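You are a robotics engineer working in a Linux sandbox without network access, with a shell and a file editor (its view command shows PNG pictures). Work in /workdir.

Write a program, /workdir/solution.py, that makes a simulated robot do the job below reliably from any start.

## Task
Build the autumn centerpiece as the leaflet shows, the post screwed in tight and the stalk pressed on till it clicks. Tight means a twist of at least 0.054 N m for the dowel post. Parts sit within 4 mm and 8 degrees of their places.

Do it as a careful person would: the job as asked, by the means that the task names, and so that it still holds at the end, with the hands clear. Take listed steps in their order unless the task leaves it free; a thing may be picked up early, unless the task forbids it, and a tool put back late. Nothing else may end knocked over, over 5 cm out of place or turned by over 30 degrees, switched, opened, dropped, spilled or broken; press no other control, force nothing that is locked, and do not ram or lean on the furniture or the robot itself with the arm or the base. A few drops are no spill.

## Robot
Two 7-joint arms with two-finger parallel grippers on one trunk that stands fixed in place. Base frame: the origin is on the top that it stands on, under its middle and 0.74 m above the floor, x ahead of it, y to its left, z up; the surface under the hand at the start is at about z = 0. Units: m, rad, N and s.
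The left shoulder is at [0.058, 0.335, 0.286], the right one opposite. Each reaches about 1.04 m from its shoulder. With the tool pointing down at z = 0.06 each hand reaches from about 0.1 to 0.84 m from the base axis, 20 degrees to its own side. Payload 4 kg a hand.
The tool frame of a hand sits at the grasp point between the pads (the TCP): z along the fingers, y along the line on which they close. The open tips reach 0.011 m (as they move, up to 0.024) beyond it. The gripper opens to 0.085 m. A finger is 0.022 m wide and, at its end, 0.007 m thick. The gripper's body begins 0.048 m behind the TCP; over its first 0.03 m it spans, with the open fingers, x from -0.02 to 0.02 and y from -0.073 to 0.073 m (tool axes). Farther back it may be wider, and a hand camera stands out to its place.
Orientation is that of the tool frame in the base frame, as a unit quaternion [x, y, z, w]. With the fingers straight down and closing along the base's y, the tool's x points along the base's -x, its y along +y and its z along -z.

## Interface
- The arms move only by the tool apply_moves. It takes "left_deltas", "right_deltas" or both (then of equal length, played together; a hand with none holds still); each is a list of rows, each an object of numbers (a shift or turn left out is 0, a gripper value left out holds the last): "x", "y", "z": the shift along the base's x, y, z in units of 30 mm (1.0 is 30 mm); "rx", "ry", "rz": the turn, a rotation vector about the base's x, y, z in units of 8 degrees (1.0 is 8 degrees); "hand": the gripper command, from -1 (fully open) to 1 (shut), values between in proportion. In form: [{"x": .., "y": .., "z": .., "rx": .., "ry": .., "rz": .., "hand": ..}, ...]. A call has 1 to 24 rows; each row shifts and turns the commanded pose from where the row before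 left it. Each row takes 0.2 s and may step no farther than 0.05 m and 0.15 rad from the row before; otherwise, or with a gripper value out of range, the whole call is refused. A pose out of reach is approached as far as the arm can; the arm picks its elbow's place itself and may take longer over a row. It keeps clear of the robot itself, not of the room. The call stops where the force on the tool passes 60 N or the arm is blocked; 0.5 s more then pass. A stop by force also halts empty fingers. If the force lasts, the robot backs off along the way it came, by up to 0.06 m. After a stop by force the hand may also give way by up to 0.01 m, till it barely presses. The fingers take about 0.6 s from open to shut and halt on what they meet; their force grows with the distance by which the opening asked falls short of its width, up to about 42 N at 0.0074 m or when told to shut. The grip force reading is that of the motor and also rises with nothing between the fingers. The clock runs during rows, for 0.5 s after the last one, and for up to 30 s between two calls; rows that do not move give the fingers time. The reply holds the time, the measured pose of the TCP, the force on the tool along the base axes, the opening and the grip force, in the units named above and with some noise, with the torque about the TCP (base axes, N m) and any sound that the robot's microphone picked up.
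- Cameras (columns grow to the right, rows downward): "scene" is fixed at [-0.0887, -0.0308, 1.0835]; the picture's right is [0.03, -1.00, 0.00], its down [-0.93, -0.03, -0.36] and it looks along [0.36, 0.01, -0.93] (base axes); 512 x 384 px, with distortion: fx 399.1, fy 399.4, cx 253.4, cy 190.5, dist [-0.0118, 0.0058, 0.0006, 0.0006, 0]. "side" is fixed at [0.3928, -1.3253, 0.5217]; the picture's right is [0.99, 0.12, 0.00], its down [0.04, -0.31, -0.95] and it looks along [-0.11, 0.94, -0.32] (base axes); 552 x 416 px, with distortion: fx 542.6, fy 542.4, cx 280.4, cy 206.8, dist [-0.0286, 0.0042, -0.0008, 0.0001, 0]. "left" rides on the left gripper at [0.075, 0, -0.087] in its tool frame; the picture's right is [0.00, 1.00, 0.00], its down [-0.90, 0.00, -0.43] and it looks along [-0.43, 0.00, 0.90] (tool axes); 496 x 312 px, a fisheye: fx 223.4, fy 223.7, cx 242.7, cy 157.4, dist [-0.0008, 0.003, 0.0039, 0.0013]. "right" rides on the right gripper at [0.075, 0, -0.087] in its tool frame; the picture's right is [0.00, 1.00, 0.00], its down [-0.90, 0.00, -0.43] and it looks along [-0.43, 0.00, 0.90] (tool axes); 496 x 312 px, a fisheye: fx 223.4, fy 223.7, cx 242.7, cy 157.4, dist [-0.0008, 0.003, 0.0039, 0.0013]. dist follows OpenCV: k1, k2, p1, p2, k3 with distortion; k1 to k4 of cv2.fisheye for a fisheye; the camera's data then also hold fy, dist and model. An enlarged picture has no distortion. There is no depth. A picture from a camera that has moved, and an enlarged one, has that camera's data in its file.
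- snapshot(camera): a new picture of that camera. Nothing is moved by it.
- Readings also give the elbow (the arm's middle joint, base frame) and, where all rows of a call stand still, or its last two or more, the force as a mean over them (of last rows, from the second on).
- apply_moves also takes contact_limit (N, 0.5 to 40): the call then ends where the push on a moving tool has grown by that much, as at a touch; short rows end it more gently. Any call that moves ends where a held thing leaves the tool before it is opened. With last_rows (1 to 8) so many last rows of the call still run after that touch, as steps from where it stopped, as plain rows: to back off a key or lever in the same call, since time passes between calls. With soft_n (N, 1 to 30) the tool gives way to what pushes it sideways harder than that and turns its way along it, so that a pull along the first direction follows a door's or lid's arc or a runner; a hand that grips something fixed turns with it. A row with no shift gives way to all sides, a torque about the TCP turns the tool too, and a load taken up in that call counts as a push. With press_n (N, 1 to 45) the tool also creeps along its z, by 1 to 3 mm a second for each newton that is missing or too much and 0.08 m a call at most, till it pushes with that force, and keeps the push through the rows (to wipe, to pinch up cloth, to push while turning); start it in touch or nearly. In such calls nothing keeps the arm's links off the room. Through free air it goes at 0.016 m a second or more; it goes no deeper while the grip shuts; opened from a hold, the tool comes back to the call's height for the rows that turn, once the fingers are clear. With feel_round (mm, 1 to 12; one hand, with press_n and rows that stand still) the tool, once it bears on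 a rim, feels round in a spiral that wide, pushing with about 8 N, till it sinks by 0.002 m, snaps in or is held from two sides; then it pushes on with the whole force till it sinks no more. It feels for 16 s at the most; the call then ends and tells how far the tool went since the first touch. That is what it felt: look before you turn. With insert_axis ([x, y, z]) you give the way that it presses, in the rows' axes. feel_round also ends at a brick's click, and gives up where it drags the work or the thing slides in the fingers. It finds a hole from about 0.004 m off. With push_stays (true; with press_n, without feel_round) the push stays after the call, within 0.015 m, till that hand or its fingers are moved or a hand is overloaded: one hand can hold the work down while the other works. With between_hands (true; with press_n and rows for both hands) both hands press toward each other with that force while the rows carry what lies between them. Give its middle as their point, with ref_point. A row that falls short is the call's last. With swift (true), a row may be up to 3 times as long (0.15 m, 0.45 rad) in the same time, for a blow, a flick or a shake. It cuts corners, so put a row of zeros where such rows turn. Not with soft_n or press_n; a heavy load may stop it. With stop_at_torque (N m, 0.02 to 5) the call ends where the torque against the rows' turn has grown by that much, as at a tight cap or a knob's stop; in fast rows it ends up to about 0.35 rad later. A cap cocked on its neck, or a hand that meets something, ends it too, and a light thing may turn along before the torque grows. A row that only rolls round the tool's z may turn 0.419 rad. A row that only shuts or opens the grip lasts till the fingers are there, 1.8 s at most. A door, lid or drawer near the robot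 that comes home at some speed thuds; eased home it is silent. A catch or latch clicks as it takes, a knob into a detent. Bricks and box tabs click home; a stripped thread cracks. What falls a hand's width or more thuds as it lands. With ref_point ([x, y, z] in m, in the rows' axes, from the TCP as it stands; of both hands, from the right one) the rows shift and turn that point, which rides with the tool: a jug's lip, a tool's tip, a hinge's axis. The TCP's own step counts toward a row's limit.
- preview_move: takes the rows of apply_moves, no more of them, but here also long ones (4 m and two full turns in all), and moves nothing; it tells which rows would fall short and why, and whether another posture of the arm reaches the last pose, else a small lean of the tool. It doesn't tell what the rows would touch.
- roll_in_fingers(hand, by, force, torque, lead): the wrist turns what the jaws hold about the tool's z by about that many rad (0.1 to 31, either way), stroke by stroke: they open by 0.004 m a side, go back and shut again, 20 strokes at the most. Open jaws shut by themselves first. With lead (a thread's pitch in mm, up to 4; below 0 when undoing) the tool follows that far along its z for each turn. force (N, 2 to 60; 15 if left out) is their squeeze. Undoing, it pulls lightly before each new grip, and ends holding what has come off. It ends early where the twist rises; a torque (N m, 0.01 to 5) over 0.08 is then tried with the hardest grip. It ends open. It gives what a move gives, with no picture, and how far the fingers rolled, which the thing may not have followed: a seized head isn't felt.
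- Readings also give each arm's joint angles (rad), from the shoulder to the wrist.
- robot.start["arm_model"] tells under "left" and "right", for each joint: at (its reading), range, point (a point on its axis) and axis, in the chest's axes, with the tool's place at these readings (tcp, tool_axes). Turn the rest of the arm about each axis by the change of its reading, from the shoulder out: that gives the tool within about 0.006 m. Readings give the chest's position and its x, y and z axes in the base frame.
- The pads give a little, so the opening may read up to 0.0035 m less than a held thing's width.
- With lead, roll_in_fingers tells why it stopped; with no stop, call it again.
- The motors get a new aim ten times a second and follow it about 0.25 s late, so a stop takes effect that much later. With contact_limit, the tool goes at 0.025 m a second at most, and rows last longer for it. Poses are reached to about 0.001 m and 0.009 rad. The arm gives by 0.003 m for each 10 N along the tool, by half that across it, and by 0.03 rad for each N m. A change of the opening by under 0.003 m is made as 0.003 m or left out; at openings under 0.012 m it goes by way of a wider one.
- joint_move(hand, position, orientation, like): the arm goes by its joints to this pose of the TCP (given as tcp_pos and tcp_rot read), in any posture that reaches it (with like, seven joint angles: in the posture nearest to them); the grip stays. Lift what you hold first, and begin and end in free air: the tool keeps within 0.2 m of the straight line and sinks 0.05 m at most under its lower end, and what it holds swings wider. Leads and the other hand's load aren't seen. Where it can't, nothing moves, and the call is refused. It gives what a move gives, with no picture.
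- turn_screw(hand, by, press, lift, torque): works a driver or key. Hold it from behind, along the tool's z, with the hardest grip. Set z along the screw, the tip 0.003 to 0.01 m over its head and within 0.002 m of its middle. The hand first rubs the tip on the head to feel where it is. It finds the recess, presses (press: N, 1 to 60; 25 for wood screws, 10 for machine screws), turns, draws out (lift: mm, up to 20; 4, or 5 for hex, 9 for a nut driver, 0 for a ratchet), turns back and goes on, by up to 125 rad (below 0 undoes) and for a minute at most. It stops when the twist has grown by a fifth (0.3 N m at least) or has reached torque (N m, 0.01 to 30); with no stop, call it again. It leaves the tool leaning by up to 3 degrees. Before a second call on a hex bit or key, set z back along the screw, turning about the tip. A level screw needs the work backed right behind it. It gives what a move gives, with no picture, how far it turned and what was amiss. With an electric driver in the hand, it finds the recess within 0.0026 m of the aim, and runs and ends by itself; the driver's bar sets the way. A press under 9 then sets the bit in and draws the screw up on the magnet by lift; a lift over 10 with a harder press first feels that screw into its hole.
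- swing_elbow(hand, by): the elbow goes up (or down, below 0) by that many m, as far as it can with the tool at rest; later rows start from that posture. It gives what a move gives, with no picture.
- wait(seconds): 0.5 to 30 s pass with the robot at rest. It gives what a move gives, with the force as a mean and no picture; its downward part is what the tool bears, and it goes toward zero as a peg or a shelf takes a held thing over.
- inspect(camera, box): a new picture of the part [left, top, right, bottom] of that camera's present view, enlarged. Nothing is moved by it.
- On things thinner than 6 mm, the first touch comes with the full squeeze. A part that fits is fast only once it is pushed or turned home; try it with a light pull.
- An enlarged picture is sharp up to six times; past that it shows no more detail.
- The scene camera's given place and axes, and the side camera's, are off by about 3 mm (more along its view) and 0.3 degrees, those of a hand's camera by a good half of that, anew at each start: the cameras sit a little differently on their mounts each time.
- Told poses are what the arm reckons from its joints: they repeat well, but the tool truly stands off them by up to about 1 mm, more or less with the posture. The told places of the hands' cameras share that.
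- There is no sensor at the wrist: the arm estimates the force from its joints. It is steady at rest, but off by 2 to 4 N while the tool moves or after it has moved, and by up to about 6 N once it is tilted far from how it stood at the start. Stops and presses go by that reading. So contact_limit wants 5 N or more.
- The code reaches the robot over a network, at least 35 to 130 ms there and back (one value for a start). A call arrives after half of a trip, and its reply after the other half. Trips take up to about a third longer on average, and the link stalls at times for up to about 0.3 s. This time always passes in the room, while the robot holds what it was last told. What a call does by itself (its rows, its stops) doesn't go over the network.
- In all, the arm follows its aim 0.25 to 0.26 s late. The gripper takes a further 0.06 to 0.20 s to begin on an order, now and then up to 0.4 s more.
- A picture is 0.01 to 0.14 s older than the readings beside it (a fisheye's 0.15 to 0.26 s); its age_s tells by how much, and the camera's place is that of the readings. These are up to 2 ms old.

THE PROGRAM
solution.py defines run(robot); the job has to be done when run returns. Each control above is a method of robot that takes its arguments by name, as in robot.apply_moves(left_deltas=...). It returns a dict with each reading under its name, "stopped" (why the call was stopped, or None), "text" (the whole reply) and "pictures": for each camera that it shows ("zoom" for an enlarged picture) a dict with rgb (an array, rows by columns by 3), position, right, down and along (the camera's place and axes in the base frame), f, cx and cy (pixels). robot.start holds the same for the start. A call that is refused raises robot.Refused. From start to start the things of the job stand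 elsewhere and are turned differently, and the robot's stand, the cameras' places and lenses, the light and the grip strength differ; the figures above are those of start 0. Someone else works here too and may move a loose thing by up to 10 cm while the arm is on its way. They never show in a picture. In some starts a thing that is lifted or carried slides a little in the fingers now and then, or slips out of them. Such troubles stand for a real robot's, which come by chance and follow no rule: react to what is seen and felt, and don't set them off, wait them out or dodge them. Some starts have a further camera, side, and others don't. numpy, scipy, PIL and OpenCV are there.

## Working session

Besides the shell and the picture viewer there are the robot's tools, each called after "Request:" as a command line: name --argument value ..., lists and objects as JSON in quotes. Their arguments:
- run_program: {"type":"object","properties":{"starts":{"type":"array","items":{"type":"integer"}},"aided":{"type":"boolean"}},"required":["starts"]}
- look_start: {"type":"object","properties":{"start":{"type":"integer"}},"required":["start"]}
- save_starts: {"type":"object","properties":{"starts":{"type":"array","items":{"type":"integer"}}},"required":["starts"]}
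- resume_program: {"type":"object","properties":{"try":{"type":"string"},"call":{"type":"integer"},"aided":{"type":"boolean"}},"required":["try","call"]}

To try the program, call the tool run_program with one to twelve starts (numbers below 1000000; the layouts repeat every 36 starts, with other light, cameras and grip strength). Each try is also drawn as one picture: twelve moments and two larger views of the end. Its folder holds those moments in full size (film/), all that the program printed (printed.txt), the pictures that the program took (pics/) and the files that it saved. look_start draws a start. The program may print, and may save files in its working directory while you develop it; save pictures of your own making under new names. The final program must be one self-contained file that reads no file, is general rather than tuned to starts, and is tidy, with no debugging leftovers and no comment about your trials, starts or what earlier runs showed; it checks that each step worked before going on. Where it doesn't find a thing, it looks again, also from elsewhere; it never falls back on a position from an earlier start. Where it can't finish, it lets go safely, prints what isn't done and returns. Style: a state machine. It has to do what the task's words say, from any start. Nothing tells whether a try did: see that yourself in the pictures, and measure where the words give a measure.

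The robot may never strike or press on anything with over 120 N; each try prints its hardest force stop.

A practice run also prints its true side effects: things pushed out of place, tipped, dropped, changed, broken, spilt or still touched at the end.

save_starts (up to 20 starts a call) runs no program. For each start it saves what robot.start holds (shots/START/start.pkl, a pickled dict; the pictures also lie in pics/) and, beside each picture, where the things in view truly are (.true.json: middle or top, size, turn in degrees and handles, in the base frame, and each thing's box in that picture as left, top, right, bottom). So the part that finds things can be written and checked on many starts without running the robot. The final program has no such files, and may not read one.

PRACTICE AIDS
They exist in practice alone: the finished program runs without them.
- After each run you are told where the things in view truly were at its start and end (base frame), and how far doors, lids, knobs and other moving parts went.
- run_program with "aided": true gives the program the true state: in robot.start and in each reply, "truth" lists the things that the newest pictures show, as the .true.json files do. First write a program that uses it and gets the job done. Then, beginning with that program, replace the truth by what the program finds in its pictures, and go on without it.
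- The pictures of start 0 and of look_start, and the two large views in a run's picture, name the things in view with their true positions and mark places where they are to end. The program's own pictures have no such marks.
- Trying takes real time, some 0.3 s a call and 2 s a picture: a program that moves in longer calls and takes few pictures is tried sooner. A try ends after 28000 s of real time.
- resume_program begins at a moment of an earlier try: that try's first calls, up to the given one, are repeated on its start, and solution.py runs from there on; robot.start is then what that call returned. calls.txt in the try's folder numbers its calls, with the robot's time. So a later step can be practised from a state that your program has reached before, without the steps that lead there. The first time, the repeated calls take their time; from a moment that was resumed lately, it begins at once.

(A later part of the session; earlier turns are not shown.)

```bash
cd /workdir && ls runs | tail -5 && wc -l src/*.py dev/spy.py && cat src/g_job.py
```

```text
013_start59
013_start9
014_start3
015_start3
016_start3
   92 src/a_geo.py
  152 src/b_kit.py
   55 src/c0_colours.py
  310 src/c_vision.py
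  205 src/d1_room.py
  176 src/d2_find.py
  215 src/e_arm.py
  165 src/f_plan.py
  451 src/g_job.py
   73 dev/spy.py
 1894 total


# ---------------------------------------------------------------- the job

@dataclass
class Step:
    kind: Kind
    hole: str
    foot: float     # the height of its foot when it sits
    guide: Kind     # what it goes into or onto

    @property
    def name(self):
        return f'{self.kind.name} at {self.hole}'

    @property
    def mouth(self):
        """The height of its foot when it begins to enter."""
        return {PLANK: 0.031, POST: 0.159, HOLDER: 0.053}[self.guide]

    def seat(self, room):
        return room.plank @ Pose([HOLES[self.hole][0] * MM, HOLES[self.hole][1] * MM, self.foot])


STEPS = [Step(kind, hole, foot * MM, guide) for kind, hole, foot, guide in (
    (POST, 'post', 21, PLANK), (LARGE_LEAF, 'post', 31, POST), (ORANGE, 'post', 36, POST),
    (SMALL_LEAF, 'post', 78, POST), (LILAC, 'post', 83, POST), (CREAM, 'post', 118, POST), (STALK, 'post', 146, POST),
    (CONE, 'cone left', 14, PLANK), (CONE, 'cone right', 14, PLANK),
    (HOLDER, 'holder left', 21, PLANK), (HOLDER, 'holder right', 21, PLANK),
    (YELLOW, 'dahlia middle', 15, PLANK), (RED, 'dahlia left', 15, PLANK), (PINK, 'dahlia right', 15, PLANK),
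    (CANDLE, 'holder left', 35, HOLDER), (CANDLE, 'holder right', 35, HOLDER))]
TRIES = 10                       # troubles that one step may run into
ALL_TILTS = np.array([0, 20, -20, 45, -45, 60, -60, 75, -75, 90, -90, 120, -120, 135, -135]) * DEG
NUDGES = np.array([(0, 0), (0, 0), (1.6, 0), (-1.6, 0), (0, 1.6), (0, -1.6), (3.2, 0), (-3.2, 0)]) * MM
STRIDE = 0.045                   # to either side, between two looks at one thing


class Builder:
    """The state machine. Each state is a method that does its part and returns the next state."""

    def __init__(self, robot):
        self.robot, self.room = robot, Room()
        self.left, self.right = Arm(robot, 'left'), Arm(robot, 'right')
        self.left.other, self.right.other = self.right, self.left
        self.arm = self.right
        self.todo, self.troubles = list(STEPS), 0
        self.part = None             # the loose part that is next
        self.last_seen = None        # the point from which it went missing
        self.views = []              # close pictures of it, later of where it is to go
        self.pick = self.place = None
        self.stopover = None         # where it is to be set down first, if anywhere

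    def run(self):
        state = self.calibrate
        while state is not None and self.troubles < 2 * TRIES:
            try:
                state = state()
            except (Trouble, self.robot.Refused) as trouble:
                print(f'{state.__name__}: {trouble}')
                self.troubles += 1
                state = self.recover
        for step in self.todo:
            print(f'not done: {step.name}')

    @property
    def step(self):
        return self.todo[0]

    @property
    def seat(self):
        return self.stopover or self.step.seat(self.room)

    # ------------------------------------------------------------ states that find things

    def calibrate(self):
        for arm in (self.left, self.right):
            arm.calibrate()
        return self.survey

    def survey(self):
        """Finds the trays, the plank, the leaflet and the parts from high above."""
        room, pictures = self.room, []
        for arm, y in ((self.right, -0.33), (self.left, 0.03), (self.left, 0.24), (self.right, -0.12)):
            pictures += self.look_down(arm, y)
        for arm, beyond, covered in ((self.left, 0.09, 0.34), (self.right, -0.17, 0.38)):
            y = find_tray(arm.side, pictures).pose.p[1] + beyond
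            if abs(y) > covered:
                pictures += self.look_down(arm, y)
        trays, plank = {side: find_tray(side, pictures) for side in ('left', 'right')}, find_plank(pictures)
        if min(found.score for found in (plank, *trays.values())) < SEEN:
            raise Trouble('the plank or a tray was not found')
        room.trays, room.plank = {side: found.pose for side, found in trays.items()}, plank.pose
        room.leaflet_y = find_leaflet(room, pictures)
        take_stock(self.missing(), pictures, room)
        self.park(self.left)
        return self.choose

    def choose(self):
        """Picks the part for the next step; of two alike, the one on the side of its hole."""
        if not self.todo:
            return self.finish
        candidates = [part for part in self.room.loose if part.kind is self.step.kind]
        if not candidates:
            return self.search
        if self.part not in candidates:
            sides = [step.seat(self.room).p[1] for step in self.todo if step.kind is self.step.kind]
            self.part = max(candidates, key=lambda part: (sides[0] - np.mean(sides)) * part.middle[1])
        return self.locate

    def search(self):
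        """Looks for a missing part from one place after another."""
        start = self.step.seat(self.room).p if self.last_seen is None else self.last_seen
        points = [np.array([x, y, 0.02]) for x in (0.1, 0.3, 0.5) for y in np.arange(-0.65, 0.5, 0.22)]
        for point in sorted([np.r_[start[:2], 0.02]] + points, key=lambda point: np.linalg.norm((point - start)[:2])):
            viewpoint = self.viewpoint(point, 0.36, np.roll([0, 15, 30], -self.troubles) * DEG)
            if viewpoint is not None:
                self.arm.travel(viewpoint, self.room, OPEN)
                self.keep_track(self.arm.look(point, 0.25))
                if any(part.kind is self.step.kind for part in self.room.loose):
                    return self.choose
        self.room.mirages.clear()
        raise Trouble(f'the {self.step.kind.name} is nowhere to be seen')

    def locate(self):
        """Takes the part's exact pose from two close looks."""
        room, part, kind = self.room, self.part, self.part.kind
        point = part.pose.out(kind.bulk)
        viewpoint = self.viewpoint(point, 0.18 + kind.size, np.array([30, 15, 42, 0]) * DEG, STRIDE, part)
        if viewpoint is None:
            raise Trouble(f'no arm can look at the {kind.name}')
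        self.views = []
        for side in (1, -1):
            self.arm.travel(viewpoint.shifted(side * STRIDE * viewpoint.axes[:, 1]), room, OPEN)
            self.views.append(self.arm.look(point, kind.size + 0.018))
        fits = [found for found in sightings(kind, self.views, room, 2, stereo=True)
                if np.linalg.norm(found.pose.out(kind.bulk) - point) < 0.04
                and all(fill_of(Part(kind, found.pose), [view]) > 0.3 for view in self.views)]
        if fits:
            part.pose = fits[0].pose
        else:
            room.loose.remove(part)
            room.mirages.append(part)
            self.last_seen = point
        self.keep_track(self.arm.look(point, 0.2))
        if part not in room.loose:
            raise Trouble(f'the {kind.name} is not where it was')
        return self.plan

    def plan(self):
        """Chooses an arm and a grip that bring the part to its seat, or else to where a better grip is to be had."""
        self.stopover = None
        for limit in (12, np.inf):
            if self.adopt(self.seat, self.part.kind.tilts, limit):
                return self.grasp
            for stopover in stopovers(self.arm, self.room, self.part):
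                onward = (plans(arm, self.room, Part(self.part.kind, stopover), self.seat, self.part.kind.tilts)
                          for arm in (self.arm, self.arm.other))
                promising = limit == np.inf or any(ways and ways[0].cost < limit for ways in onward)
                if promising and self.adopt(stopover, ALL_TILTS, limit):
                    self.stopover = stopover
                    return self.grasp
        raise Trouble(f'no grip on the {self.part.kind.name} was found')

    # ------------------------------------------------------------ states that move parts

    def grasp(self):
        arm, part, kind, pick = self.arm, self.part, self.part.kind, self.pick.pose
        away = unit(UP - pick.axes[:, 1] * pick.axes[2, 1])
        height = max(prism[-1] for prism in part_prisms(part)) - pick.out(hand_balls(OPEN)[:, :3])[:, 2].min()
        arm.travel(pick.shifted(max(height + 0.015, 0.03) * away), self.room, self.pick.opening)
        view = arm.look(part.middle, kind.size + 0.012)
        now = fit_part(kind, part.pose, freedom((3, 3, 0.7)), [view])
        if now.score < SEEN or np.linalg.norm(now.pose.p - part.pose.p) > 0.004:
            raise Trouble(f'the {kind.name} has moved')
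        pose = fit_part(kind, part.pose, 0.3 * resting_freedom(kind, part.pose), self.views + [view]).pose
        pick, part.pose = pick.shifted(pose.out(kind.grip_at * UP) - part.pose.out(kind.grip_at * UP)), pose
        arm.go(pick.shifted(0.014 * away), contact_limit=TOUCH)
        arm.go(pick.shifted(pick.p + 0.014 * away - arm.pose.p), contact_limit=TOUCH)
        arm.set_fingers(0)
        if not self.has_width_of(kind):
            arm.set_fingers(self.pick.opening)
            raise Trouble(f'the fingers missed the {kind.name}')
        inside = arm.pose.inverse() @ part.pose
        arm.load = Part(kind, inside.shifted([0, -inside.out(kind.grip_at * UP)[1], 0]))
        self.room.loose.remove(part)
        arm.go(arm.aim.raised(0.035), 0.01)
        self.see_load()
        return self.carry

    def carry(self):
        """Brings the part over its place and, on the way, takes two looks at what it is to enter."""
        arm, room = self.arm, self.room
        self.choose_place()
        if self.stopover is not None:
            arm.travel(arm.clear_of(room, self.place.pose.raised(0.02)), room)
            self.see_load()
            return self.set_down
        self.views, entry = [], self.entry()
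        for side in (1, -1):
            aside = arm.clear_of(room, entry.shifted(side * STRIDE * entry.axes[:, 1]).raised(0.02))
            if np.isfinite(arm.strain(aside.p, aside.axes)) and arm.reaches(arm.route_from_here(aside, room)):
                arm.travel(aside, room)
                self.views.append(arm.look(self.mouth(), 0.07))
        if not self.views:
            arm.travel(arm.clear_of(room, entry.raised(0.05)), room)
            self.views.append(arm.look(self.mouth(), 0.07))
        self.see_guide(4)
        self.see_load()
        self.choose_place()
        arm.travel(arm.clear_of(room, self.entry().raised(0.014), 0.003), room)
        arm.go(self.entry().raised(0.014), contact_limit=TOUCH)
        return self.insert

    def insert(self):
        """Feels for the hole; where the part lands on the rim it looks again and tries a little to one side."""
        arm, step = self.arm, self.step
        for along, across in NUDGES:
            self.views.append(self.see_load())
            self.see_guide(1.5)
            entry = self.entry()
            sideways = unit(entry.axes[:, 1] * [1, 1, 0])
            entry = arm.dock(entry.shifted(across * sideways + along * np.cross(UP, sideways)), 0.004, arm.load.pose.p)
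            arm.slide(entry.raised(-0.009), 0.003, contact_limit=PUSH)
            if step.mouth - arm.held().pose.p[2] > 0.0035:
                return self.lower
            arm.go(self.entry().raised(0.01))
        raise Trouble(f'the {step.kind.name} does not go in')

    def lower(self):
        """Guides the part down till it sits."""
        arm, step = self.arm, self.step
        level = step.foot + self.place.drop
        beyond = 0.005 if step.kind.enters else 0.0
        arm.slide(arm.aim.raised(level - beyond - arm.held().pose.p[2]), 0.005, contact_limit=PUSH)
        if step.kind is STALK:
            return self.press
        if arm.held().pose.p[2] - level > 0.0055:
            raise Trouble(f'the {step.kind.name} sticks on its way down')
        return self.screw if step.kind is POST else self.release

    def screw(self):
        """Turns the post in till the twist holds twice in a row."""
        arm, stops = self.arm, 0
        for _ in range(8):
            reply = arm.call('roll_in_fingers', hand=arm.side, by=20 if stops == 0 else 2, force=15 if stops == 0 else 25,
                             torque=0.07 if stops == 0 else 0.08, lead=1.0)
            stops = stops + 1 if 'twist' in (reply['stopped'] or '') else 0
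            if stops == 2:
                return self.release
        raise Trouble('the post does not get tight')

    def press(self):
        """Presses the stalk on till it clicks."""
        arm = self.arm
        for force in (18, 25, 35):
            reply = arm.slide(arm.aim.raised(-0.02), 0.002, contact_limit=force)
            if 'click' in reply['text']:
                return self.release
            arm.go(arm.pose.raised(0.003))
        raise Trouble('the stalk does not click')

    def release(self):
        arm, step = self.arm, self.step
        part = Part(step.kind, step.seat(self.room))
        self.let_go(part)
        self.room.built.append(part)
        return self.check

    def check(self):
        """Looks whether the part sits where it should."""
        step, part = self.step, self.room.built[-1]
        view = self.arm.look(part.middle, step.kind.size + 0.015)
        found = fit_part(step.kind, part.pose, freedom((1, 1, 3)), [view], blockers=self.blockers(part))
        if found.score < SEEN or np.linalg.norm(found.pose.p - part.pose.p) > 0.005:
            print(f'check: {step.name} {found.score:.2f} {(found.pose.p - part.pose.p) * 1000}')
        self.todo.pop(0)
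        self.troubles, self.last_seen = 0, None
        return self.choose

    def set_down(self):
        """Stands or lays the part on its stopover."""
        arm = self.arm
        self.choose_place()
        reply = arm.slide(self.place.pose.raised(-0.004), 0.004, contact_limit=TOUCH)
        if not reply['stopped'] and self.place.drop == 0:
            arm.slide(arm.aim.raised(-0.004), 0.002, contact_limit=TOUCH)
        self.part = arm.held()
        self.let_go(self.part)
        self.room.loose.append(self.part)
        self.stopover = None
        return self.choose if self.troubles <= TRIES else self.finish

    def recover(self):
        """Gets the hand clear after a trouble, and takes up the step again or gives up."""
        arm, room = self.arm, self.room
        arm.call('wait', seconds=1.0)
        if arm.load is not None and not self.has_width_of(arm.load.kind):
            self.last_seen, arm.load = arm.pose.p, None
        arm.slide(arm.clear_of(room, arm.pose), 0.015)
        if room.plank is None:
            return self.survey if self.troubles <= TRIES else None
        if self.troubles <= TRIES:
            return self.choose if arm.load is None else self.carry
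        if arm.load is not None:
            self.stopover = self.resting_place()
            return self.carry
        return self.finish

    def finish(self):
        for arm in (self.arm, self.arm.other):
            self.park(arm)

    # ------------------------------------------------------------ what the states share

    def missing(self):
        """The kinds still to be built that are neither known to lie somewhere nor in the hand."""
        kinds = [step.kind for step in self.todo]
        for part in self.room.loose + [self.arm.load] * (self.arm.load is not None):
            if part.kind in kinds:
                kinds.remove(part.kind)
        return kinds

    def keep_track(self, picture):
        """Forgets loose parts that are gone from where the picture shows their places, and looks for missing ones."""
        room, eye = self.room, picture.camera.p
        for part in list(room.loose):
            body = part.pose.out(part.kind.body)
            covered = any(other.covers(eye, body).any() for other in room.loose + room.built if other is not part)
            if picture.shows(body).all() and not covered and not room.hidden(eye, part.middle):
                if fill_of(part, [picture]) < 0.15:
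                    room.loose.remove(part)
        take_stock(self.missing(), [picture], room)

    def look_down(self, arm, y):
        axes = tool_axes(arm.sign * 90 * DEG, -9 * DEG)
        x = 0.31 - 0.03 * (self.troubles % 3)
        arm.travel(Pose([x, y, 0.47] - axes @ arm.mount.p, axes), self.room)
        return arm.look_wide()

    def park(self, arm):
        """Out to the arm's own side, high above the table."""
        y = self.room.trays[arm.side].p[1] + 0.15 * arm.sign
        pose = Pose([0.33, y, 0.27], tool_axes(arm.sign * 90 * DEG))
        if np.linalg.norm(arm.pose.p - pose.p) > 0.01:
            arm.travel(pose, self.room)

    def use(self, arm):
        if arm is not self.arm:
            self.park(self.arm)
            self.arm = arm

    def viewpoint(self, point, distance, leans, stride=0.0, subject=None):
        """A pose from which to look at a point, for the arm on that side if it can."""
        on_left = point[1] > np.mean([tray.p[1] for tray in self.room.trays.values()])
        for arm in (self.left, self.right) if on_left else (self.right, self.left):
            for pose in viewpoints(arm, self.room, point, distance, leans, stride, subject):
                self.use(arm)
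                first, second = (pose.shifted(side * stride * pose.axes[:, 1]) for side in (1, -1))
                if arm.reaches(arm.route_from_here(first, self.room) + [second]):
                    return pose
        return None

    def adopt(self, seat, tilts, limit):
        """Takes the best plan within a cost that an arm can follow, if there is one."""
        for arm in (self.arm, self.arm.other):
            ways = [way for way in plans(arm, self.room, self.part, seat, tilts) if way.cost < limit]
            for way in ways[:3] + ways[3::4][:8]:
                self.use(arm)
                there = arm.route_from_here(way.pick.pose, self.room)
                onward = arm.route(way.pick.pose, way.place.pose, self.room, arm.balls())
                if arm.reaches(there) and arm.reaches(there + onward):
                    self.pick, self.place = way.pick, way.place
                    return True
        return False

    def choose_place(self):
        """Chooses how to hold the hand at the seat for the way the part now lies in it."""
        arm, room, former = self.arm, self.room, self.place.pose
        options = place_options(arm, room, arm.load.kind, arm.load.pose.inverse(), self.seat)
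        options.sort(key=lambda option: option.cost + 3 * np.linalg.norm(rotvec(option.pose.axes @ former.axes.T)))
        for option in options[:3] + options[3::5][:6]:
            if arm.reaches(arm.route_from_here(option.pose, room)):
                self.place = option
                return
        raise Trouble(f'the {arm.load.kind.name} cannot be brought to its place in this grip')

    def resting_place(self):
        arm = self.arm
        for pose in stopovers(arm, self.room, arm.held()):
            if place_options(arm, self.room, arm.load.kind, arm.load.pose.inverse(), pose):
                return pose
        raise Trouble(f'there is no place to set the {arm.load.kind.name} down')

    def mouth(self):
        return np.r_[self.seat.p[:2], self.step.mouth]

    def entry(self):
        """The tool's pose at which the held part stands upright with its foot at the mouth."""
        load = self.arm.load.pose
        axes = leaning(self.place.pose.axes @ load.axis).T @ self.place.pose.axes
        return Pose(self.mouth() - axes @ load.p, axes)

    def has_width_of(self, kind):
        return abs(self.arm.width - kind.width) < 0.0065

    def blockers(self, subject):
        return [part for part in self.room.built + [Part(PLANK, self.room.plank)] if part.kind is not subject.kind]

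    def see_load(self):
        """Looks how the part lies in the fingers. Returns the picture."""
        arm, kind = self.arm, self.arm.load.kind
        view = arm.look(arm.held().middle, kind.size + 0.02)
        guess, pivot = view.tool @ arm.load.pose, view.tool.out([0, 0, fingertip(kind.width) - kind.grip_depth])
        best = None
        for scale in (1, 4, 10):
            motions = np.c_[freedom((0.8 * scale, 0.5, 0.8 * scale), axes=view.tool.axes),
                            freedom(turn=np.multiply((1.5, 1.5, 1.5 * kind.flat), scale), axes=guess.axes)]
            found = fit_part(kind, guess, motions, [view], pivot, effort=1.5)
            if best is None or found.support > best.support + 0.06:
                best = found
        if best.score < SEEN:
            raise Trouble(f'the {kind.name} is not seen in the fingers')
        arm.load.pose = view.tool.inverse() @ best.pose
        return view

    def see_guide(self, doubt):
        """Finds what the part is to enter in the close pictures, and moves the plank's pose along with it."""
        room, kind, mouth = self.room, self.step.guide, self.mouth()
        if kind is PLANK:
            guide = Part(PLANK, room.plank)
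        else:
            guide = min((part for part in room.built if part.kind is kind), key=lambda part: np.linalg.norm(part.middle - mouth))
        motions = freedom((doubt, doubt, 0.8), (0, 0, 0.25 * doubt * kind.flat))
        found = fit_part(kind, guide.pose, motions, self.views[:2] + self.views[2:][-1:], mouth, self.blockers(guide), 1.5)
        if found.support < 0.5:
            raise Trouble(f'the {kind.name} is not where it was')
        moved = found.pose @ guide.pose.inverse() @ room.plank
        room.move_plank(Pose([*moved.p[:2], 0], moved.axes))

    def let_go(self, part):
        """Opens and lifts the fingers straight off the part."""
        arm = self.arm
        arm.set_fingers(min(max(arm.width, 2 * part.kind.radius * (not part.kind.flat)) + 0.008, OPEN))
        arm.load = None
        lowest = arm.pose.out(hand_balls(OPEN)[:, :3])[:, 2].min()
        top = max([prism[-1] for prism in part_prisms(part)] + [self.step.mouth])
        arm.go(arm.aim.raised(max(top + 0.015 - lowest, 0.03)), 0.015)


def run(robot):
    Builder(robot).run()
```

```bash
cd /workdir && cat dev/spy.py && cut -c1-220 runs/016_start3/log.txt | head -120
```

```text
# practice-only recording: pictures, truth, fits, calls
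import pickle,time,traceback,builtins
NAMES={'dowel post':POST,'large wooden leaf':LARGE_LEAF,'small wooden leaf':SMALL_LEAF,'orange wooden pumpkin':ORANGE,'lilac wooden pumpkin':LILAC,'cream wooden pumpkin':CREAM,'pegged pine cone':CONE,'candle holder':HOLDER,'red silk dahlia':RED,'yellow silk dahlia':YELLOW,'pink silk dahlia':PINK,'dinner candle':CANDLE,'centerpiece plank':PLANK}
np.set_printoptions(precision=1,suppress=True,linewidth=220,floatmode='fixed')
class Spy: log=None; clock=0; B=None; state=''; n=0; truth=None; out=None; calls=0; t0=time.time(); depth=0
def log(*a):
    Spy.log=Spy.log or open('log.txt','w'); builtins.print('%5.0f'%Spy.clock,*a,file=Spy.log,flush=True)
def print(*a): log('!!!',*a); builtins.print(*a)
def keep(rec):
    Spy.out=Spy.out or open('rec.pkl','wb'); pickle.dump(rec,Spy.out); Spy.out.flush()
def pp(p): return (p.p,p.axes)
class Tap:
    def __init__(s,robot): s._r=robot; s.start=robot.start; s.Refused=robot.Refused
    def __getattr__(s,name):
        def f(**k):
            r=getattr(s._r,name)(**k); Spy.calls+=1; Spy.clock=r.get('clock',Spy.clock) or Spy.clock
            if r.get('truth') is not None: Spy.truth=r['truth']
            if name=='inspect': Spy.raw=r['pictures']['zoom']
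            extra=[l for l in r['text'].split('\n') if l.strip() and not l.startswith(('clock','left_','right_','chest','stopped')) and 'joints allow' not in l] if name not in('inspect','preview_move') else []
            if name=='preview_move' and 'fall short' in r['text']: log('    preview:',r['text'][:150].replace('\n',' '))
            elif r['stopped'] and name!='preview_move' or extra:
                a=Spy.B.arm.side; log('   ',name,'#%d'%Spy.calls,(r['stopped'] or '').split(';')[0].replace('the force on the tool changed by as much as was asked','touch')[:110],'|'.join(extra)[:160],'F',np.array(r[a+'_wrist_force']),'z %.1f'%(r[a+'_tcp_pos'][2]*1000))
            return r
        return f
_picture=Arm.picture
def picture(s,box,focus):
    P=_picture(s,box,focus); P.n=Spy.n; P.truth=Spy.truth; Spy.n+=1; B=Spy.B
    keep(dict(type='pic',n=P.n,state=Spy.state,step=B.step.name if B.todo else '',side=s.side,png=cv2.imencode('.png',Spy.raw['rgb'])[1],pic={k:Spy.raw[k] for k in('f','cx','cy')},camera=pp(P.camera),tool=pp(P.tool),width=P.opening,focus=focus,truth=Spy.truth,load=P.load and (P.load.kind.name,pp(P.load.pose)),built=[(p.kind.name,pp(p.pose)) for p in B.room.built],plank=B.room.plank and pp(B.room.plank),trays={k:pp(t) for k,t in B.room.trays.items()},leaflet=B.room.leaflet_y))
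    return P
Arm.picture=picture
def vs_truth(kind,pose,T):
    m=Part(kind,pose).middle; c=[t for t in T or [] if NAMES.get(t['name']) is kind]
    if not c: return 'at %s tilt %.0f'%(m*1000,np.degrees(np.arccos(pose.axis[2])))
    t=min(c,key=lambda t:np.linalg.norm(m-t['centre']))
    return 'err %s tilt %.0f/%d'%((m-t['centre'])*1000,np.degrees(np.arccos(np.clip(pose.axis[2],-1,1))),t['tilt'])
_fit_part=fit_part; FITS=[]
def fit_part(kind,pose,motions,pictures,*a,**k):
    f=_fit_part(kind,pose,motions,pictures,*a,**k); FITS.append((kind,f,pictures)); return f
def note(tag,kind,pose):
    c=[x for x in FITS if x[0] is kind]; k,f,P=min(c[::-1],key=lambda x:np.linalg.norm(x[1].pose.p-pose.p))
    keep(dict(type='fit',tag=tag,kind=kind.name,pose=pp(f.pose),pics=[p.n for p in P],support=f.support,fill=f.fill,state=Spy.state))
    log('   ',tag,kind.name,'pics',[p.n for p in P],'%.2f+%.2f'%(f.support,f.fill),vs_truth(kind,f.pose,P[-1].truth)); FITS.clear()
def spy(name,after=None,is_state=True):
    old=getattr(Builder,name)
    def f(s,*a):
        if is_state:
            Spy.state=name
            if name=='choose' and s.todo: log('==',s.step.name,'#%d'%Spy.calls,'real %.0f'%(time.time()-Spy.t0))
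            elif name in('search','recover','set_down','press','screw'): log('  ',name,'#%d'%Spy.calls)
        before=s.arm.load and s.arm.load.pose; r=old(s,*a)
        if after: after(s,before)
        return r
    f.__name__=name; setattr(Builder,name,f)
def after_survey(s,_):
    for p in s.room.loose:
        c=[x for x in FITS if x[1].pose is p.pose][0]; log('    survey',p.kind.name,'%.2f'%c[1].score,vs_truth(p.kind,p.pose,[t for P in c[2] for t in P.truth or []]))
    log('    missing',[k.name for k in s.missing()]); FITS.clear()
def after_load(s,before):
    now=s.arm.load.pose; note('load d%s %.1fdeg'%((now.p-before.p)*1000,np.degrees(np.arccos(min(1,now.axis@before.axis)))),s.arm.load.kind,s.arm.held().pose)
def after_guide(s,_): note('guide',s.step.guide,FITS[-1][1].pose)
def after_plan(s,_):
    g=s.part.pose.inverse()@s.pick.pose; log('    plan',s.arm.side,'stopover' if s.stopover else '','tilt %.0f'%np.degrees(np.arctan2(-g.axes[2,0],-g.axes[2,2])),'cost %.1f+%.1f open %.0f drop %.0f'%(s.pick.cost,s.place.cost,s.pick.opening*1000,s.place.drop*1000),'#%d'%Spy.calls)
def after_depth(s,_):
    if s.arm.load: log('    %s foot z %.1f'%(Spy.state,s.arm.held().pose.p[2]*1000),'F',s.arm.force,'w %.1f'%(s.arm.width*1000),'#%d'%Spy.calls)
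for n in('calibrate','choose','search','grasp','carry','screw','press','release','set_down','recover','finish'): spy(n)
spy('survey',after_survey); spy('locate',lambda s,_:note('locate',s.part.kind,s.part.pose)); spy('plan',after_plan)
spy('insert',after_depth); spy('lower',after_depth); spy('check',lambda s,_:note('check',FITS[-1][0],FITS[-1][1].pose))
spy('see_load',after_load,False); spy('see_guide',after_guide,False)
def run(robot):
    Spy.B=Builder(Tap(robot))
    try: Spy.B.run()
    except Exception: log(traceback.format_exc()); raise
    log('END',len(Spy.B.todo),'real %.0f'%(time.time()-Spy.t0))
   39     survey orange pumpkin 2.00 err [ 0.4 -0.6 -0.8] tilt 0/0
   39     survey lilac pumpkin 1.94 err [-0.7 -0.1 -1.1] tilt 3/0
   39     survey cream pumpkin 1.90 err [ 0.1  0.3 -0.6] tilt 1/0
   39     survey large leaf 1.90 err [ 0.5 -1.3 -1.1] tilt 1/0
   39     survey candle 1.86 err [ 0.5 -0.1 -0.0] tilt 0/0
   39     survey candle 1.74 err [-0.1 -0.2 -0.2] tilt 0/0
   39     survey small leaf 1.62 err [-0.0 -1.2 -4.3] tilt 1/0
   39     survey pink dahlia 1.55 err [-0.6  0.6 -2.7] tilt 3/0
   39     survey red dahlia 1.55 err [ 0.5 -0.7  0.3] tilt 0/0
   39     survey cone 1.52 err [ 0.1  0.2 -0.5] tilt 1/0
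   39     survey cone 1.38 err [-0.2  0.3  2.8] tilt 1/0
   39     survey stalk 1.36 at [ 489.4 -338.4    9.3] tilt 98
   39     survey post 1.29 err [ 0.2 -0.2  0.0] tilt 0/0
   39     survey yellow dahlia 1.28 err [ 0.6  0.3 -0.3] tilt 1/0
   39     survey holder 1.25 err [ 0.1 -0.8 -2.2] tilt 1/0
   39     survey holder 1.22 err [ 0.6 -0.0 -3.3] tilt 3/0
   39     missing []
   39 == post at post #26 real 53
   45     locate post pics [14, 15] 0.95+0.90 err [ 0.5  0.2 -1.6] tilt 0/0
   45     plan left  tilt -0 cost 0.0+0.0 open 26 drop 0 #35
   51 !!! grasp: the post has moved
   51    recover #37
   54 == post at post #39 real 71
   58     locate post pics [18, 19] 0.82+0.65 err [ 0.3  0.3 -1.0] tilt 0/0
   58     plan left  tilt -0 cost 0.0+0.0 open 26 drop 0 #47
   69     load d[1.1 0.1 0.1] 0.6deg post pics [22] 0.67+0.83 err [ 0.4 -0.5 -1.3] tilt 0/0
   75     guide plank pics [23, 24] 1.55+0.44 err [-0.5 -0.9 -0.5] tilt 0/0
   75     load d[-0.7 -0.0  0.1] 0.3deg post pics [25] 0.95+0.69 err [-0.0  0.0 -2.2] tilt 0/0
   79     load d[ 0.9 -0.0  0.1] 0.4deg post pics [26] 0.92+0.73 err [ 0.2 -0.4 -1.7] tilt 1/0
   79     guide plank pics [23, 24, 26] 1.45+0.79 err [-0.5 -0.9 -0.5] tilt 0/0
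   83     insert foot z 22.5 F [-2.1  2.7  2.8] w 9.9 #68
   84     lower foot z 22.3 F [-3.8  5.8 13.9] w 9.5 #69
   84    screw #69
  144     roll_in_fingers #70  fingers rolled: 14.835|strokes: 6 F [-0.1 -0.1  0.1] z 151.0
  180     roll_in_fingers #71 the twist at the wrist rose to the torque asked for fingers rolled: 3.822|strokes: 4 F [-0.1 -0.9 -0.9] z 150.0
  192     roll_in_fingers #72 the twist at the wrist rose to the torque asked for fingers rolled: 0.035|strokes: 2 F [ 0.2 -0.2 -1.2] z 150.0
  194     check post pics [27] 1.13+0.88 err [-0.1 -1.1 -0.5] tilt 0/0
  194 == large leaf at post #75 real 245
  200     locate large leaf pics [28, 29] 1.24+1.00 err [ 0.9 -1.1 -0.5] tilt 2/0
  200     plan left  tilt -24 cost 1.9+2.7 open 64 drop 12 #83
  211     load d[ 1.6 -0.3 -1.7] 3.5deg large leaf pics [32] 1.15+1.00 err [ 0.6 -2.1  1.8] tilt 2/1
  219     guide post pics [33, 34] 0.75+0.39 err [-1.1 -0.4  0.3] tilt 0/0
  219     load d[ 0.1  0.1 -0.2] 0.7deg large leaf pics [35] 1.07+1.00 err [-1.6 -0.6  1.9] tilt 1/1
  223     load d[ 0.1  0.0 -0.1] 0.2deg large leaf pics [36] 1.10+1.00 err [-2.6 -0.5  2.3] tilt 0/1
  223     guide post pics [33, 34, 36] 0.74+0.17 err [-1.2 -0.4  0.2] tilt 0/0
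  227     insert foot z 149.9 F [0.0 0.5 0.8] w 47.6 #104
  232     lower foot z 42.1 F [-0.9  1.1  1.0] w 47.6 #105
  236     check large leaf pics [37] 1.06+0.84 err [-2.3  0.2  4.0] tilt 0/0
  236 == orange pumpkin at post #108 real 298
  243     locate orange pumpkin pics [38, 39] 1.59+0.86 err [ 0.6  0.3 -1.2] tilt 0/0
  243     plan left  tilt -24 cost 0.6+0.8 open 74 drop 0 #116
  259     load d[ 0.7 -0.2  0.4] 0.7deg orange pumpkin pics [42] 1.49+0.75 err [-0.1 -0.2 -1.7] tilt 1/1
  266 !!! carry: the post is not where it was
  266    recover #130
  274 !!! carry: the post is not where it was
  274    recover #139
  282 !!! carry: the post is not where it was
  282    recover #148
  290 !!! carry: the post is not where it was
  290    recover #157
  298 !!! carry: the post is not where it was
  298    recover #166
  306 !!! carry: the post is not where it was
  306    recover #175
  314 !!! carry: the post is not where it was
  314    recover #184
  322 !!! carry: the post is not where it was
  322    recover #193
  330 !!! carry: the post is not where it was
  330    recover #202
  339 !!! carry: the post is not where it was
  339    recover #211
  347 !!! carry: the post is not where it was
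  347    recover #220
  354     load d[-0.2 -0.1 -0.1] 1.6deg orange pumpkin pics [65] 1.49+0.82 err [-0.3  1.0 -0.5] tilt 2/3
  354    set_down #225
  358     apply_moves #227 stopped in row 10 (left hand): touch  F [-0.5 -0.2 -1.2] z 45.5
  365 !!! not done: orange pumpkin at post
  365 !!! not done: small leaf at post
  365 !!! not done: lilac pumpkin at post
  365 !!! not done: cream pumpkin at post
  365 !!! not done: stalk at post
  365 !!! not done: cone at cone left
  365 !!! not done: cone at cone right
  365 !!! not done: holder at holder left
  365 !!! not done: holder at holder right
  365 !!! not done: yellow dahlia at dahlia middle
  365 !!! not done: red dahlia at dahlia left
  365 !!! not done: pink dahlia at dahlia right
  365 !!! not done: candle at holder left
  365 !!! not done: candle at holder right
  365 END 14 real 442
```

```bash
cd /workdir && cat src/a_geo.py src/b_kit.py
```

```text
"""Builds the autumn centerpiece of the leaflet with a two-armed robot.

Lengths are metres in the base frame; tables of dimensions are written in millimetres.
"""
from dataclasses import dataclass, field
from functools import cached_property, lru_cache

import cv2
import numpy as np
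from scipy import ndimage
from scipy.spatial.transform import Rotation

MM = 0.001
DEG = np.pi / 180
UP = np.array([0.0, 0.0, 1.0])


# ---------------------------------------------------------------- geometry

def unit(v):
    v = np.asarray(v, float)
    return v / np.maximum(np.linalg.norm(v, axis=-1, keepdims=True), 1e-12)


def wrap(angle):
    return (angle + np.pi) % (2 * np.pi) - np.pi


def spin(rotation_vector):
    return Rotation.from_rotvec(rotation_vector).as_matrix()


def rotvec(matrix):
    return Rotation.from_matrix(matrix).as_rotvec()


def heading(angle):
    return np.stack([np.cos(angle), np.sin(angle), np.zeros_like(angle)], -1)


def leaning(axis):
    """The smallest turn that takes the vertical to this axis."""
    side = np.cross(UP, axis)
    if np.linalg.norm(side) < 1e-9:
        side = np.array([1.0, 0.0, 0.0])
    return spin(unit(side) * np.arccos(np.clip(axis[2], -1, 1)))


def tool_axes(yaw, tilt=0.0):
    """Fingers down. A tilt above 0 swings them toward the azimuth yaw, which lowers the camera."""
    return spin(np.multiply.outer(yaw, UP)) @ spin([0, -tilt, 0]) @ np.diag([-1.0, 1.0, -1.0])


def yaw_of(axes):
    return np.arctan2(-axes[..., 0, 1], axes[..., 1, 1])


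class Pose:
    """A place and three axes (as columns)."""

    def __init__(self, p, axes=np.eye(3)):
        self.p, self.axes = np.array(p, float), np.array(axes, float)

    @property
    def axis(self):
        return self.axes[:, 2]

    def out(self, local):
        return self.p + np.asarray(local) @ self.axes.T

    def into(self, point):
        return (np.asarray(point) - self.p) @ self.axes

    def __matmul__(self, other):
        return Pose(self.out(other.p), self.axes @ other.axes)

    def inverse(self):
        return Pose(-self.p @ self.axes, self.axes.T)

    def shifted(self, by):
        return Pose(self.p + by, self.axes)

    def raised(self, by):
        return self.shifted(by * UP)

    def toward(self, other, share):
        turn = spin(share * rotvec(other.axes @ self.axes.T))
        return Pose(self.p + share * (other.p - self.p), turn @ self.axes)


class Trouble(Exception):
    """A step did not work."""


# ---------------------------------------------------------------- the kit

@dataclass(eq=False)
class Kind:
    """A sort of thing. Its frame has the origin at its foot and z along its axis."""
    name: str
    colours: tuple
    profile: np.ndarray          # (height, radius, raggedness) from foot to top
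    rims: np.ndarray             # of its holes: (x, y, z, radius)
    outline: np.ndarray = None   # (x, y) round a flat thing, counterclockwise
    width: float = 0.0           # between the pads
    grip_at: float = 0.0         # height of the grip
    grip_depth: float = 0.0      # of that point behind the fingertips
    tilts: tuple = ()            # of the hand against the axis, best first
    enters: float = 0.0          # how deep it sits in its hole
    rests: tuple = ()            # the leans of its axis at which it may come to rest

    @property
    def flat(self):
        return self.outline is not None

    @property
    def height(self):
        return self.profile[-1, 0]

    @property
    def radius(self):
        return self.profile[:, 1].max()

    @property
    def size(self):
        """The radius of a ball round it."""
        return np.hypot(self.profile[:, 0] - self.height / 2, self.profile[:, 1]).max()

    @cached_property
    def bulk(self):
        """The middle of its volume."""
        heights = np.linspace(0, self.height, 50)
        return np.average(heights, weights=self.radius_at(heights) ** 2) * UP

    @cached_property
    def body(self):
        """Points spread through its volume."""
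        random = np.random.default_rng(0)
        if self.flat:
            return np.c_[self.outline * random.uniform(0.4, 0.85, (len(self.outline), 1)),
                         np.full(len(self.outline), self.height)]
        points = random.uniform([-self.radius, -self.radius, 0], [self.radius, self.radius, self.height], (600, 3))
        return points[np.hypot(points[:, 0], points[:, 1]) < 0.85 * self.radius_at(points[:, 2])]

    def radius_at(self, heights):
        return np.interp(heights, self.profile[:, 0], self.profile[:, 1], left=0, right=0)

    def depth_under(self, lean):
        """How far it reaches below the middle of its volume when its axis leans so."""
        z, r, _ = self.profile.T
        return ((self.bulk[2] - z) * np.cos(lean) + r * np.sin(lean)).max()


def make_kind(name, colours, profile, rims=(), outline=None, grip=(0, 0, 0), tilts=(), enters=0, rests=(0, 90)):
    profile = np.array([(*row, 0.2)[:3] for row in profile]) * MM
    return Kind(name, tuple(colours.split()), profile, np.reshape(rims, (-1, 4)) * MM,
                None if outline is None else np.array(outline) * MM, *np.array(grip) * MM,
                tuple(np.multiply(tilts, DEG)), enters * MM, tuple(np.multiply(rests, DEG)))


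def pumpkin(name, colours, radius, height, tilts):
    shape = [(0, 0.42), (0.02, 0.58), (0.08, 0.74), (0.18, 0.88), (0.33, 0.97), (0.5, 1.0)]
    shape += [(1 - z, r) for z, r in shape[-2::-1]]
    return make_kind(name, colours, [(z * height, r * radius * 0.98, 0.022 * radius) for z, r in shape],
                     [(0, 0, z, r) for z, r in ((0, 6.5), (1, 5.5), (height - 1, 5.5), (height, 6.5))],
                     grip=(2 * radius, height / 2, 8), tilts=tilts, rests=(0, 28, 75))


def leaf(name, colour, length, width):
    share = np.linspace(0, 1, 57)[:-1]
    edge = np.c_[length * (0.5 - share),
                 width / 2 * np.sin(np.pi * share) ** 0.8 * (0.86 + 0.14 * abs(np.sin(7 * np.pi * share)))]
    return make_kind(name, colour, [(0, length / 2), (5, length / 2)], [(0, 0, 0, 5.35), (0, 0, 5, 5.35)],
                     np.vstack([edge, -edge]), (width, 2.5, 4), (-24, -22, 34, 38, 44), rests=(0,))


def dahlia(colour):
    profile = [(0, 2.4), (0.6, 3), (38, 3), (42, 5, 1), (44.5, 15, 2), (47, 18, 2), (54, 17, 1.5), (59, 12, 1.2),
               (62, 5, 1.2)]
    return make_kind(f'{colour} dahlia', colour, profile, grip=(41, 50, 8), tilts=ANY_TILT, enters=16,
                     rests=(0, 70, 180))


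def board(name, colour, length, width, height, corner, rims=()):
    angles = np.linspace(0, np.pi / 2, 6)
    quarter = np.c_[length / 2 - corner + corner * np.cos(angles), width / 2 - corner + corner * np.sin(angles)]
    half = np.vstack([quarter, quarter[::-1] * [-1, 1]])
    return make_kind(name, colour, [(0, length / 2, 0.5), (height, length / 2, 0.5)], rims, np.vstack([half, -half]),
                     (width, 0, 0))


ANY_TILT = (20, 30, 10, 40, 0, 46, -15, -30, -40, -46, 55, -55, -65, 65, -75, -90)
POST = make_kind('post', 'pale', [(0, 2.4), (0.6, 3), (10, 3), (10.01, 5), (137, 5), (138, 4)],
                 grip=(10, 124, 14), tilts=(0, -20, -45, -60, -75, -90, 60, 75), enters=10)
LARGE_LEAF, SMALL_LEAF = leaf('large leaf', 'green', 92, 48), leaf('small leaf', 'coral', 78, 40)
ORANGE = pumpkin('orange pumpkin', 'orange', 29, 42, (-24, 32, 38, -20, 44))
LILAC = pumpkin('lilac pumpkin', 'lilac', 24, 35, (20, 30, 10, 40, 0, -10, -20, -30, 46, -40))
CREAM = pumpkin('cream pumpkin', 'cream paper', 19, 28, ANY_TILT)
STALK = make_kind('stalk', 'olive', [(0, 10.3), (21, 7), (30.5, 7.5)], [(0, 0, 0, 6)],
                  grip=(17, 15, 8), tilts=(-75, -60, -90, -45, -30, 30, 45, 60, 75, 90, 10, -105), enters=11,
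                  rests=(0, 97, 180))
CONE = make_kind('cone', 'scales', [(0, 3.4), (0.6, 4), (17, 4), (17.01, 9, 1), (21, 17, 1), (28, 21, 1), (40, 20.5, 1),
                                    (55, 14.5, 1), (65, 8, 1), (69, 3, 1)],
                 grip=(42.5, 32, 8), tilts=(30, 40) + ANY_TILT[:1] + ANY_TILT[4:], enters=17, rests=(0, 85))
HOLDER = make_kind('holder', 'brass', [(0, 11.4), (0.6, 12), (10, 12), (10.01, 17), (14, 17), (14.01, 14.5),
                                       (28, 14.5), (32, 17)], [(0, 0, 32, 12.3), (0, 0, 31, 11.3)],
                   grip=(34, 24, 8), tilts=ANY_TILT, enters=10, rests=(0, 90, 180))
RED, YELLOW, PINK = dahlia('red'), dahlia('yellow'), dahlia('pink')
CANDLE = make_kind('candle', 'orange', [(0, 9.8), (0.7, 10.5), (98, 10.5), (108, 4)],
                   grip=(21, 78, 10), tilts=ANY_TILT, enters=18)

# The plank's y points to its back. Each hole: x, y, radius at the mouth.
HOLES = {'post': (0, 15, 4.25), 'cone left': (-72, 32, 5.3), 'cone right': (72, 32, 5.3),
         'holder left': (-127.5, 0, 13.3), 'holder right': (127.5, 0, 13.3),
         'dahlia left': (-60, -40, 4.3), 'dahlia middle': (0, -46.5, 4.3), 'dahlia right': (60, -40, 4.3)}
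PLANK = board('plank', 'walnut', 320, 130, 31, 22,
              [(0, 15, 31, 7.5)] + [(x, y, 31 - d, r - d) for x, y, r in HOLES.values() for d in (0, 1)])
TRAY = board('tray', 'pale', 280, 220, 9, 12)
BLOCK = board('block', 'pale', 36, 36, 20, 2)


@dataclass(eq=False)
class Part:
    kind: Kind
    pose: Pose

    @property
    def middle(self):
        return self.pose.out([0, 0, self.kind.height / 2])

    def covers(self, eye, points):
        """Whether it stands between the eye and these points."""
        kind, ends = self.kind, self.pose.into(points)
        sight = unit(self.pose.into(eye) - ends)
        if kind.flat:
            crossing = ends + sight * (kind.height - ends[:, 2:]) / np.maximum(sight[:, 2:], 1e-3)
            xs, ys = kind.outline[:len(kind.outline) // 2 + 1][::-1].T
            within = abs(crossing[:, 1]) < np.interp(crossing[:, 0], xs, ys, left=0, right=0)
            return within & (ends[:, 2] < kind.height - 0.0005)
        nearest = ((kind.height / 2 * UP - ends) * sight).sum(1, keepdims=True)
        steps = np.maximum(nearest + np.linspace(-kind.size, kind.size, 40), 0.001)
        line = ends[:, None] + steps[..., None] * sight[:, None]
        radii = kind.radius_at(line[..., 2])
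        return ((radii > 0) & (np.hypot(line[..., 0], line[..., 1]) < 1.06 * radii)).any(1)
```

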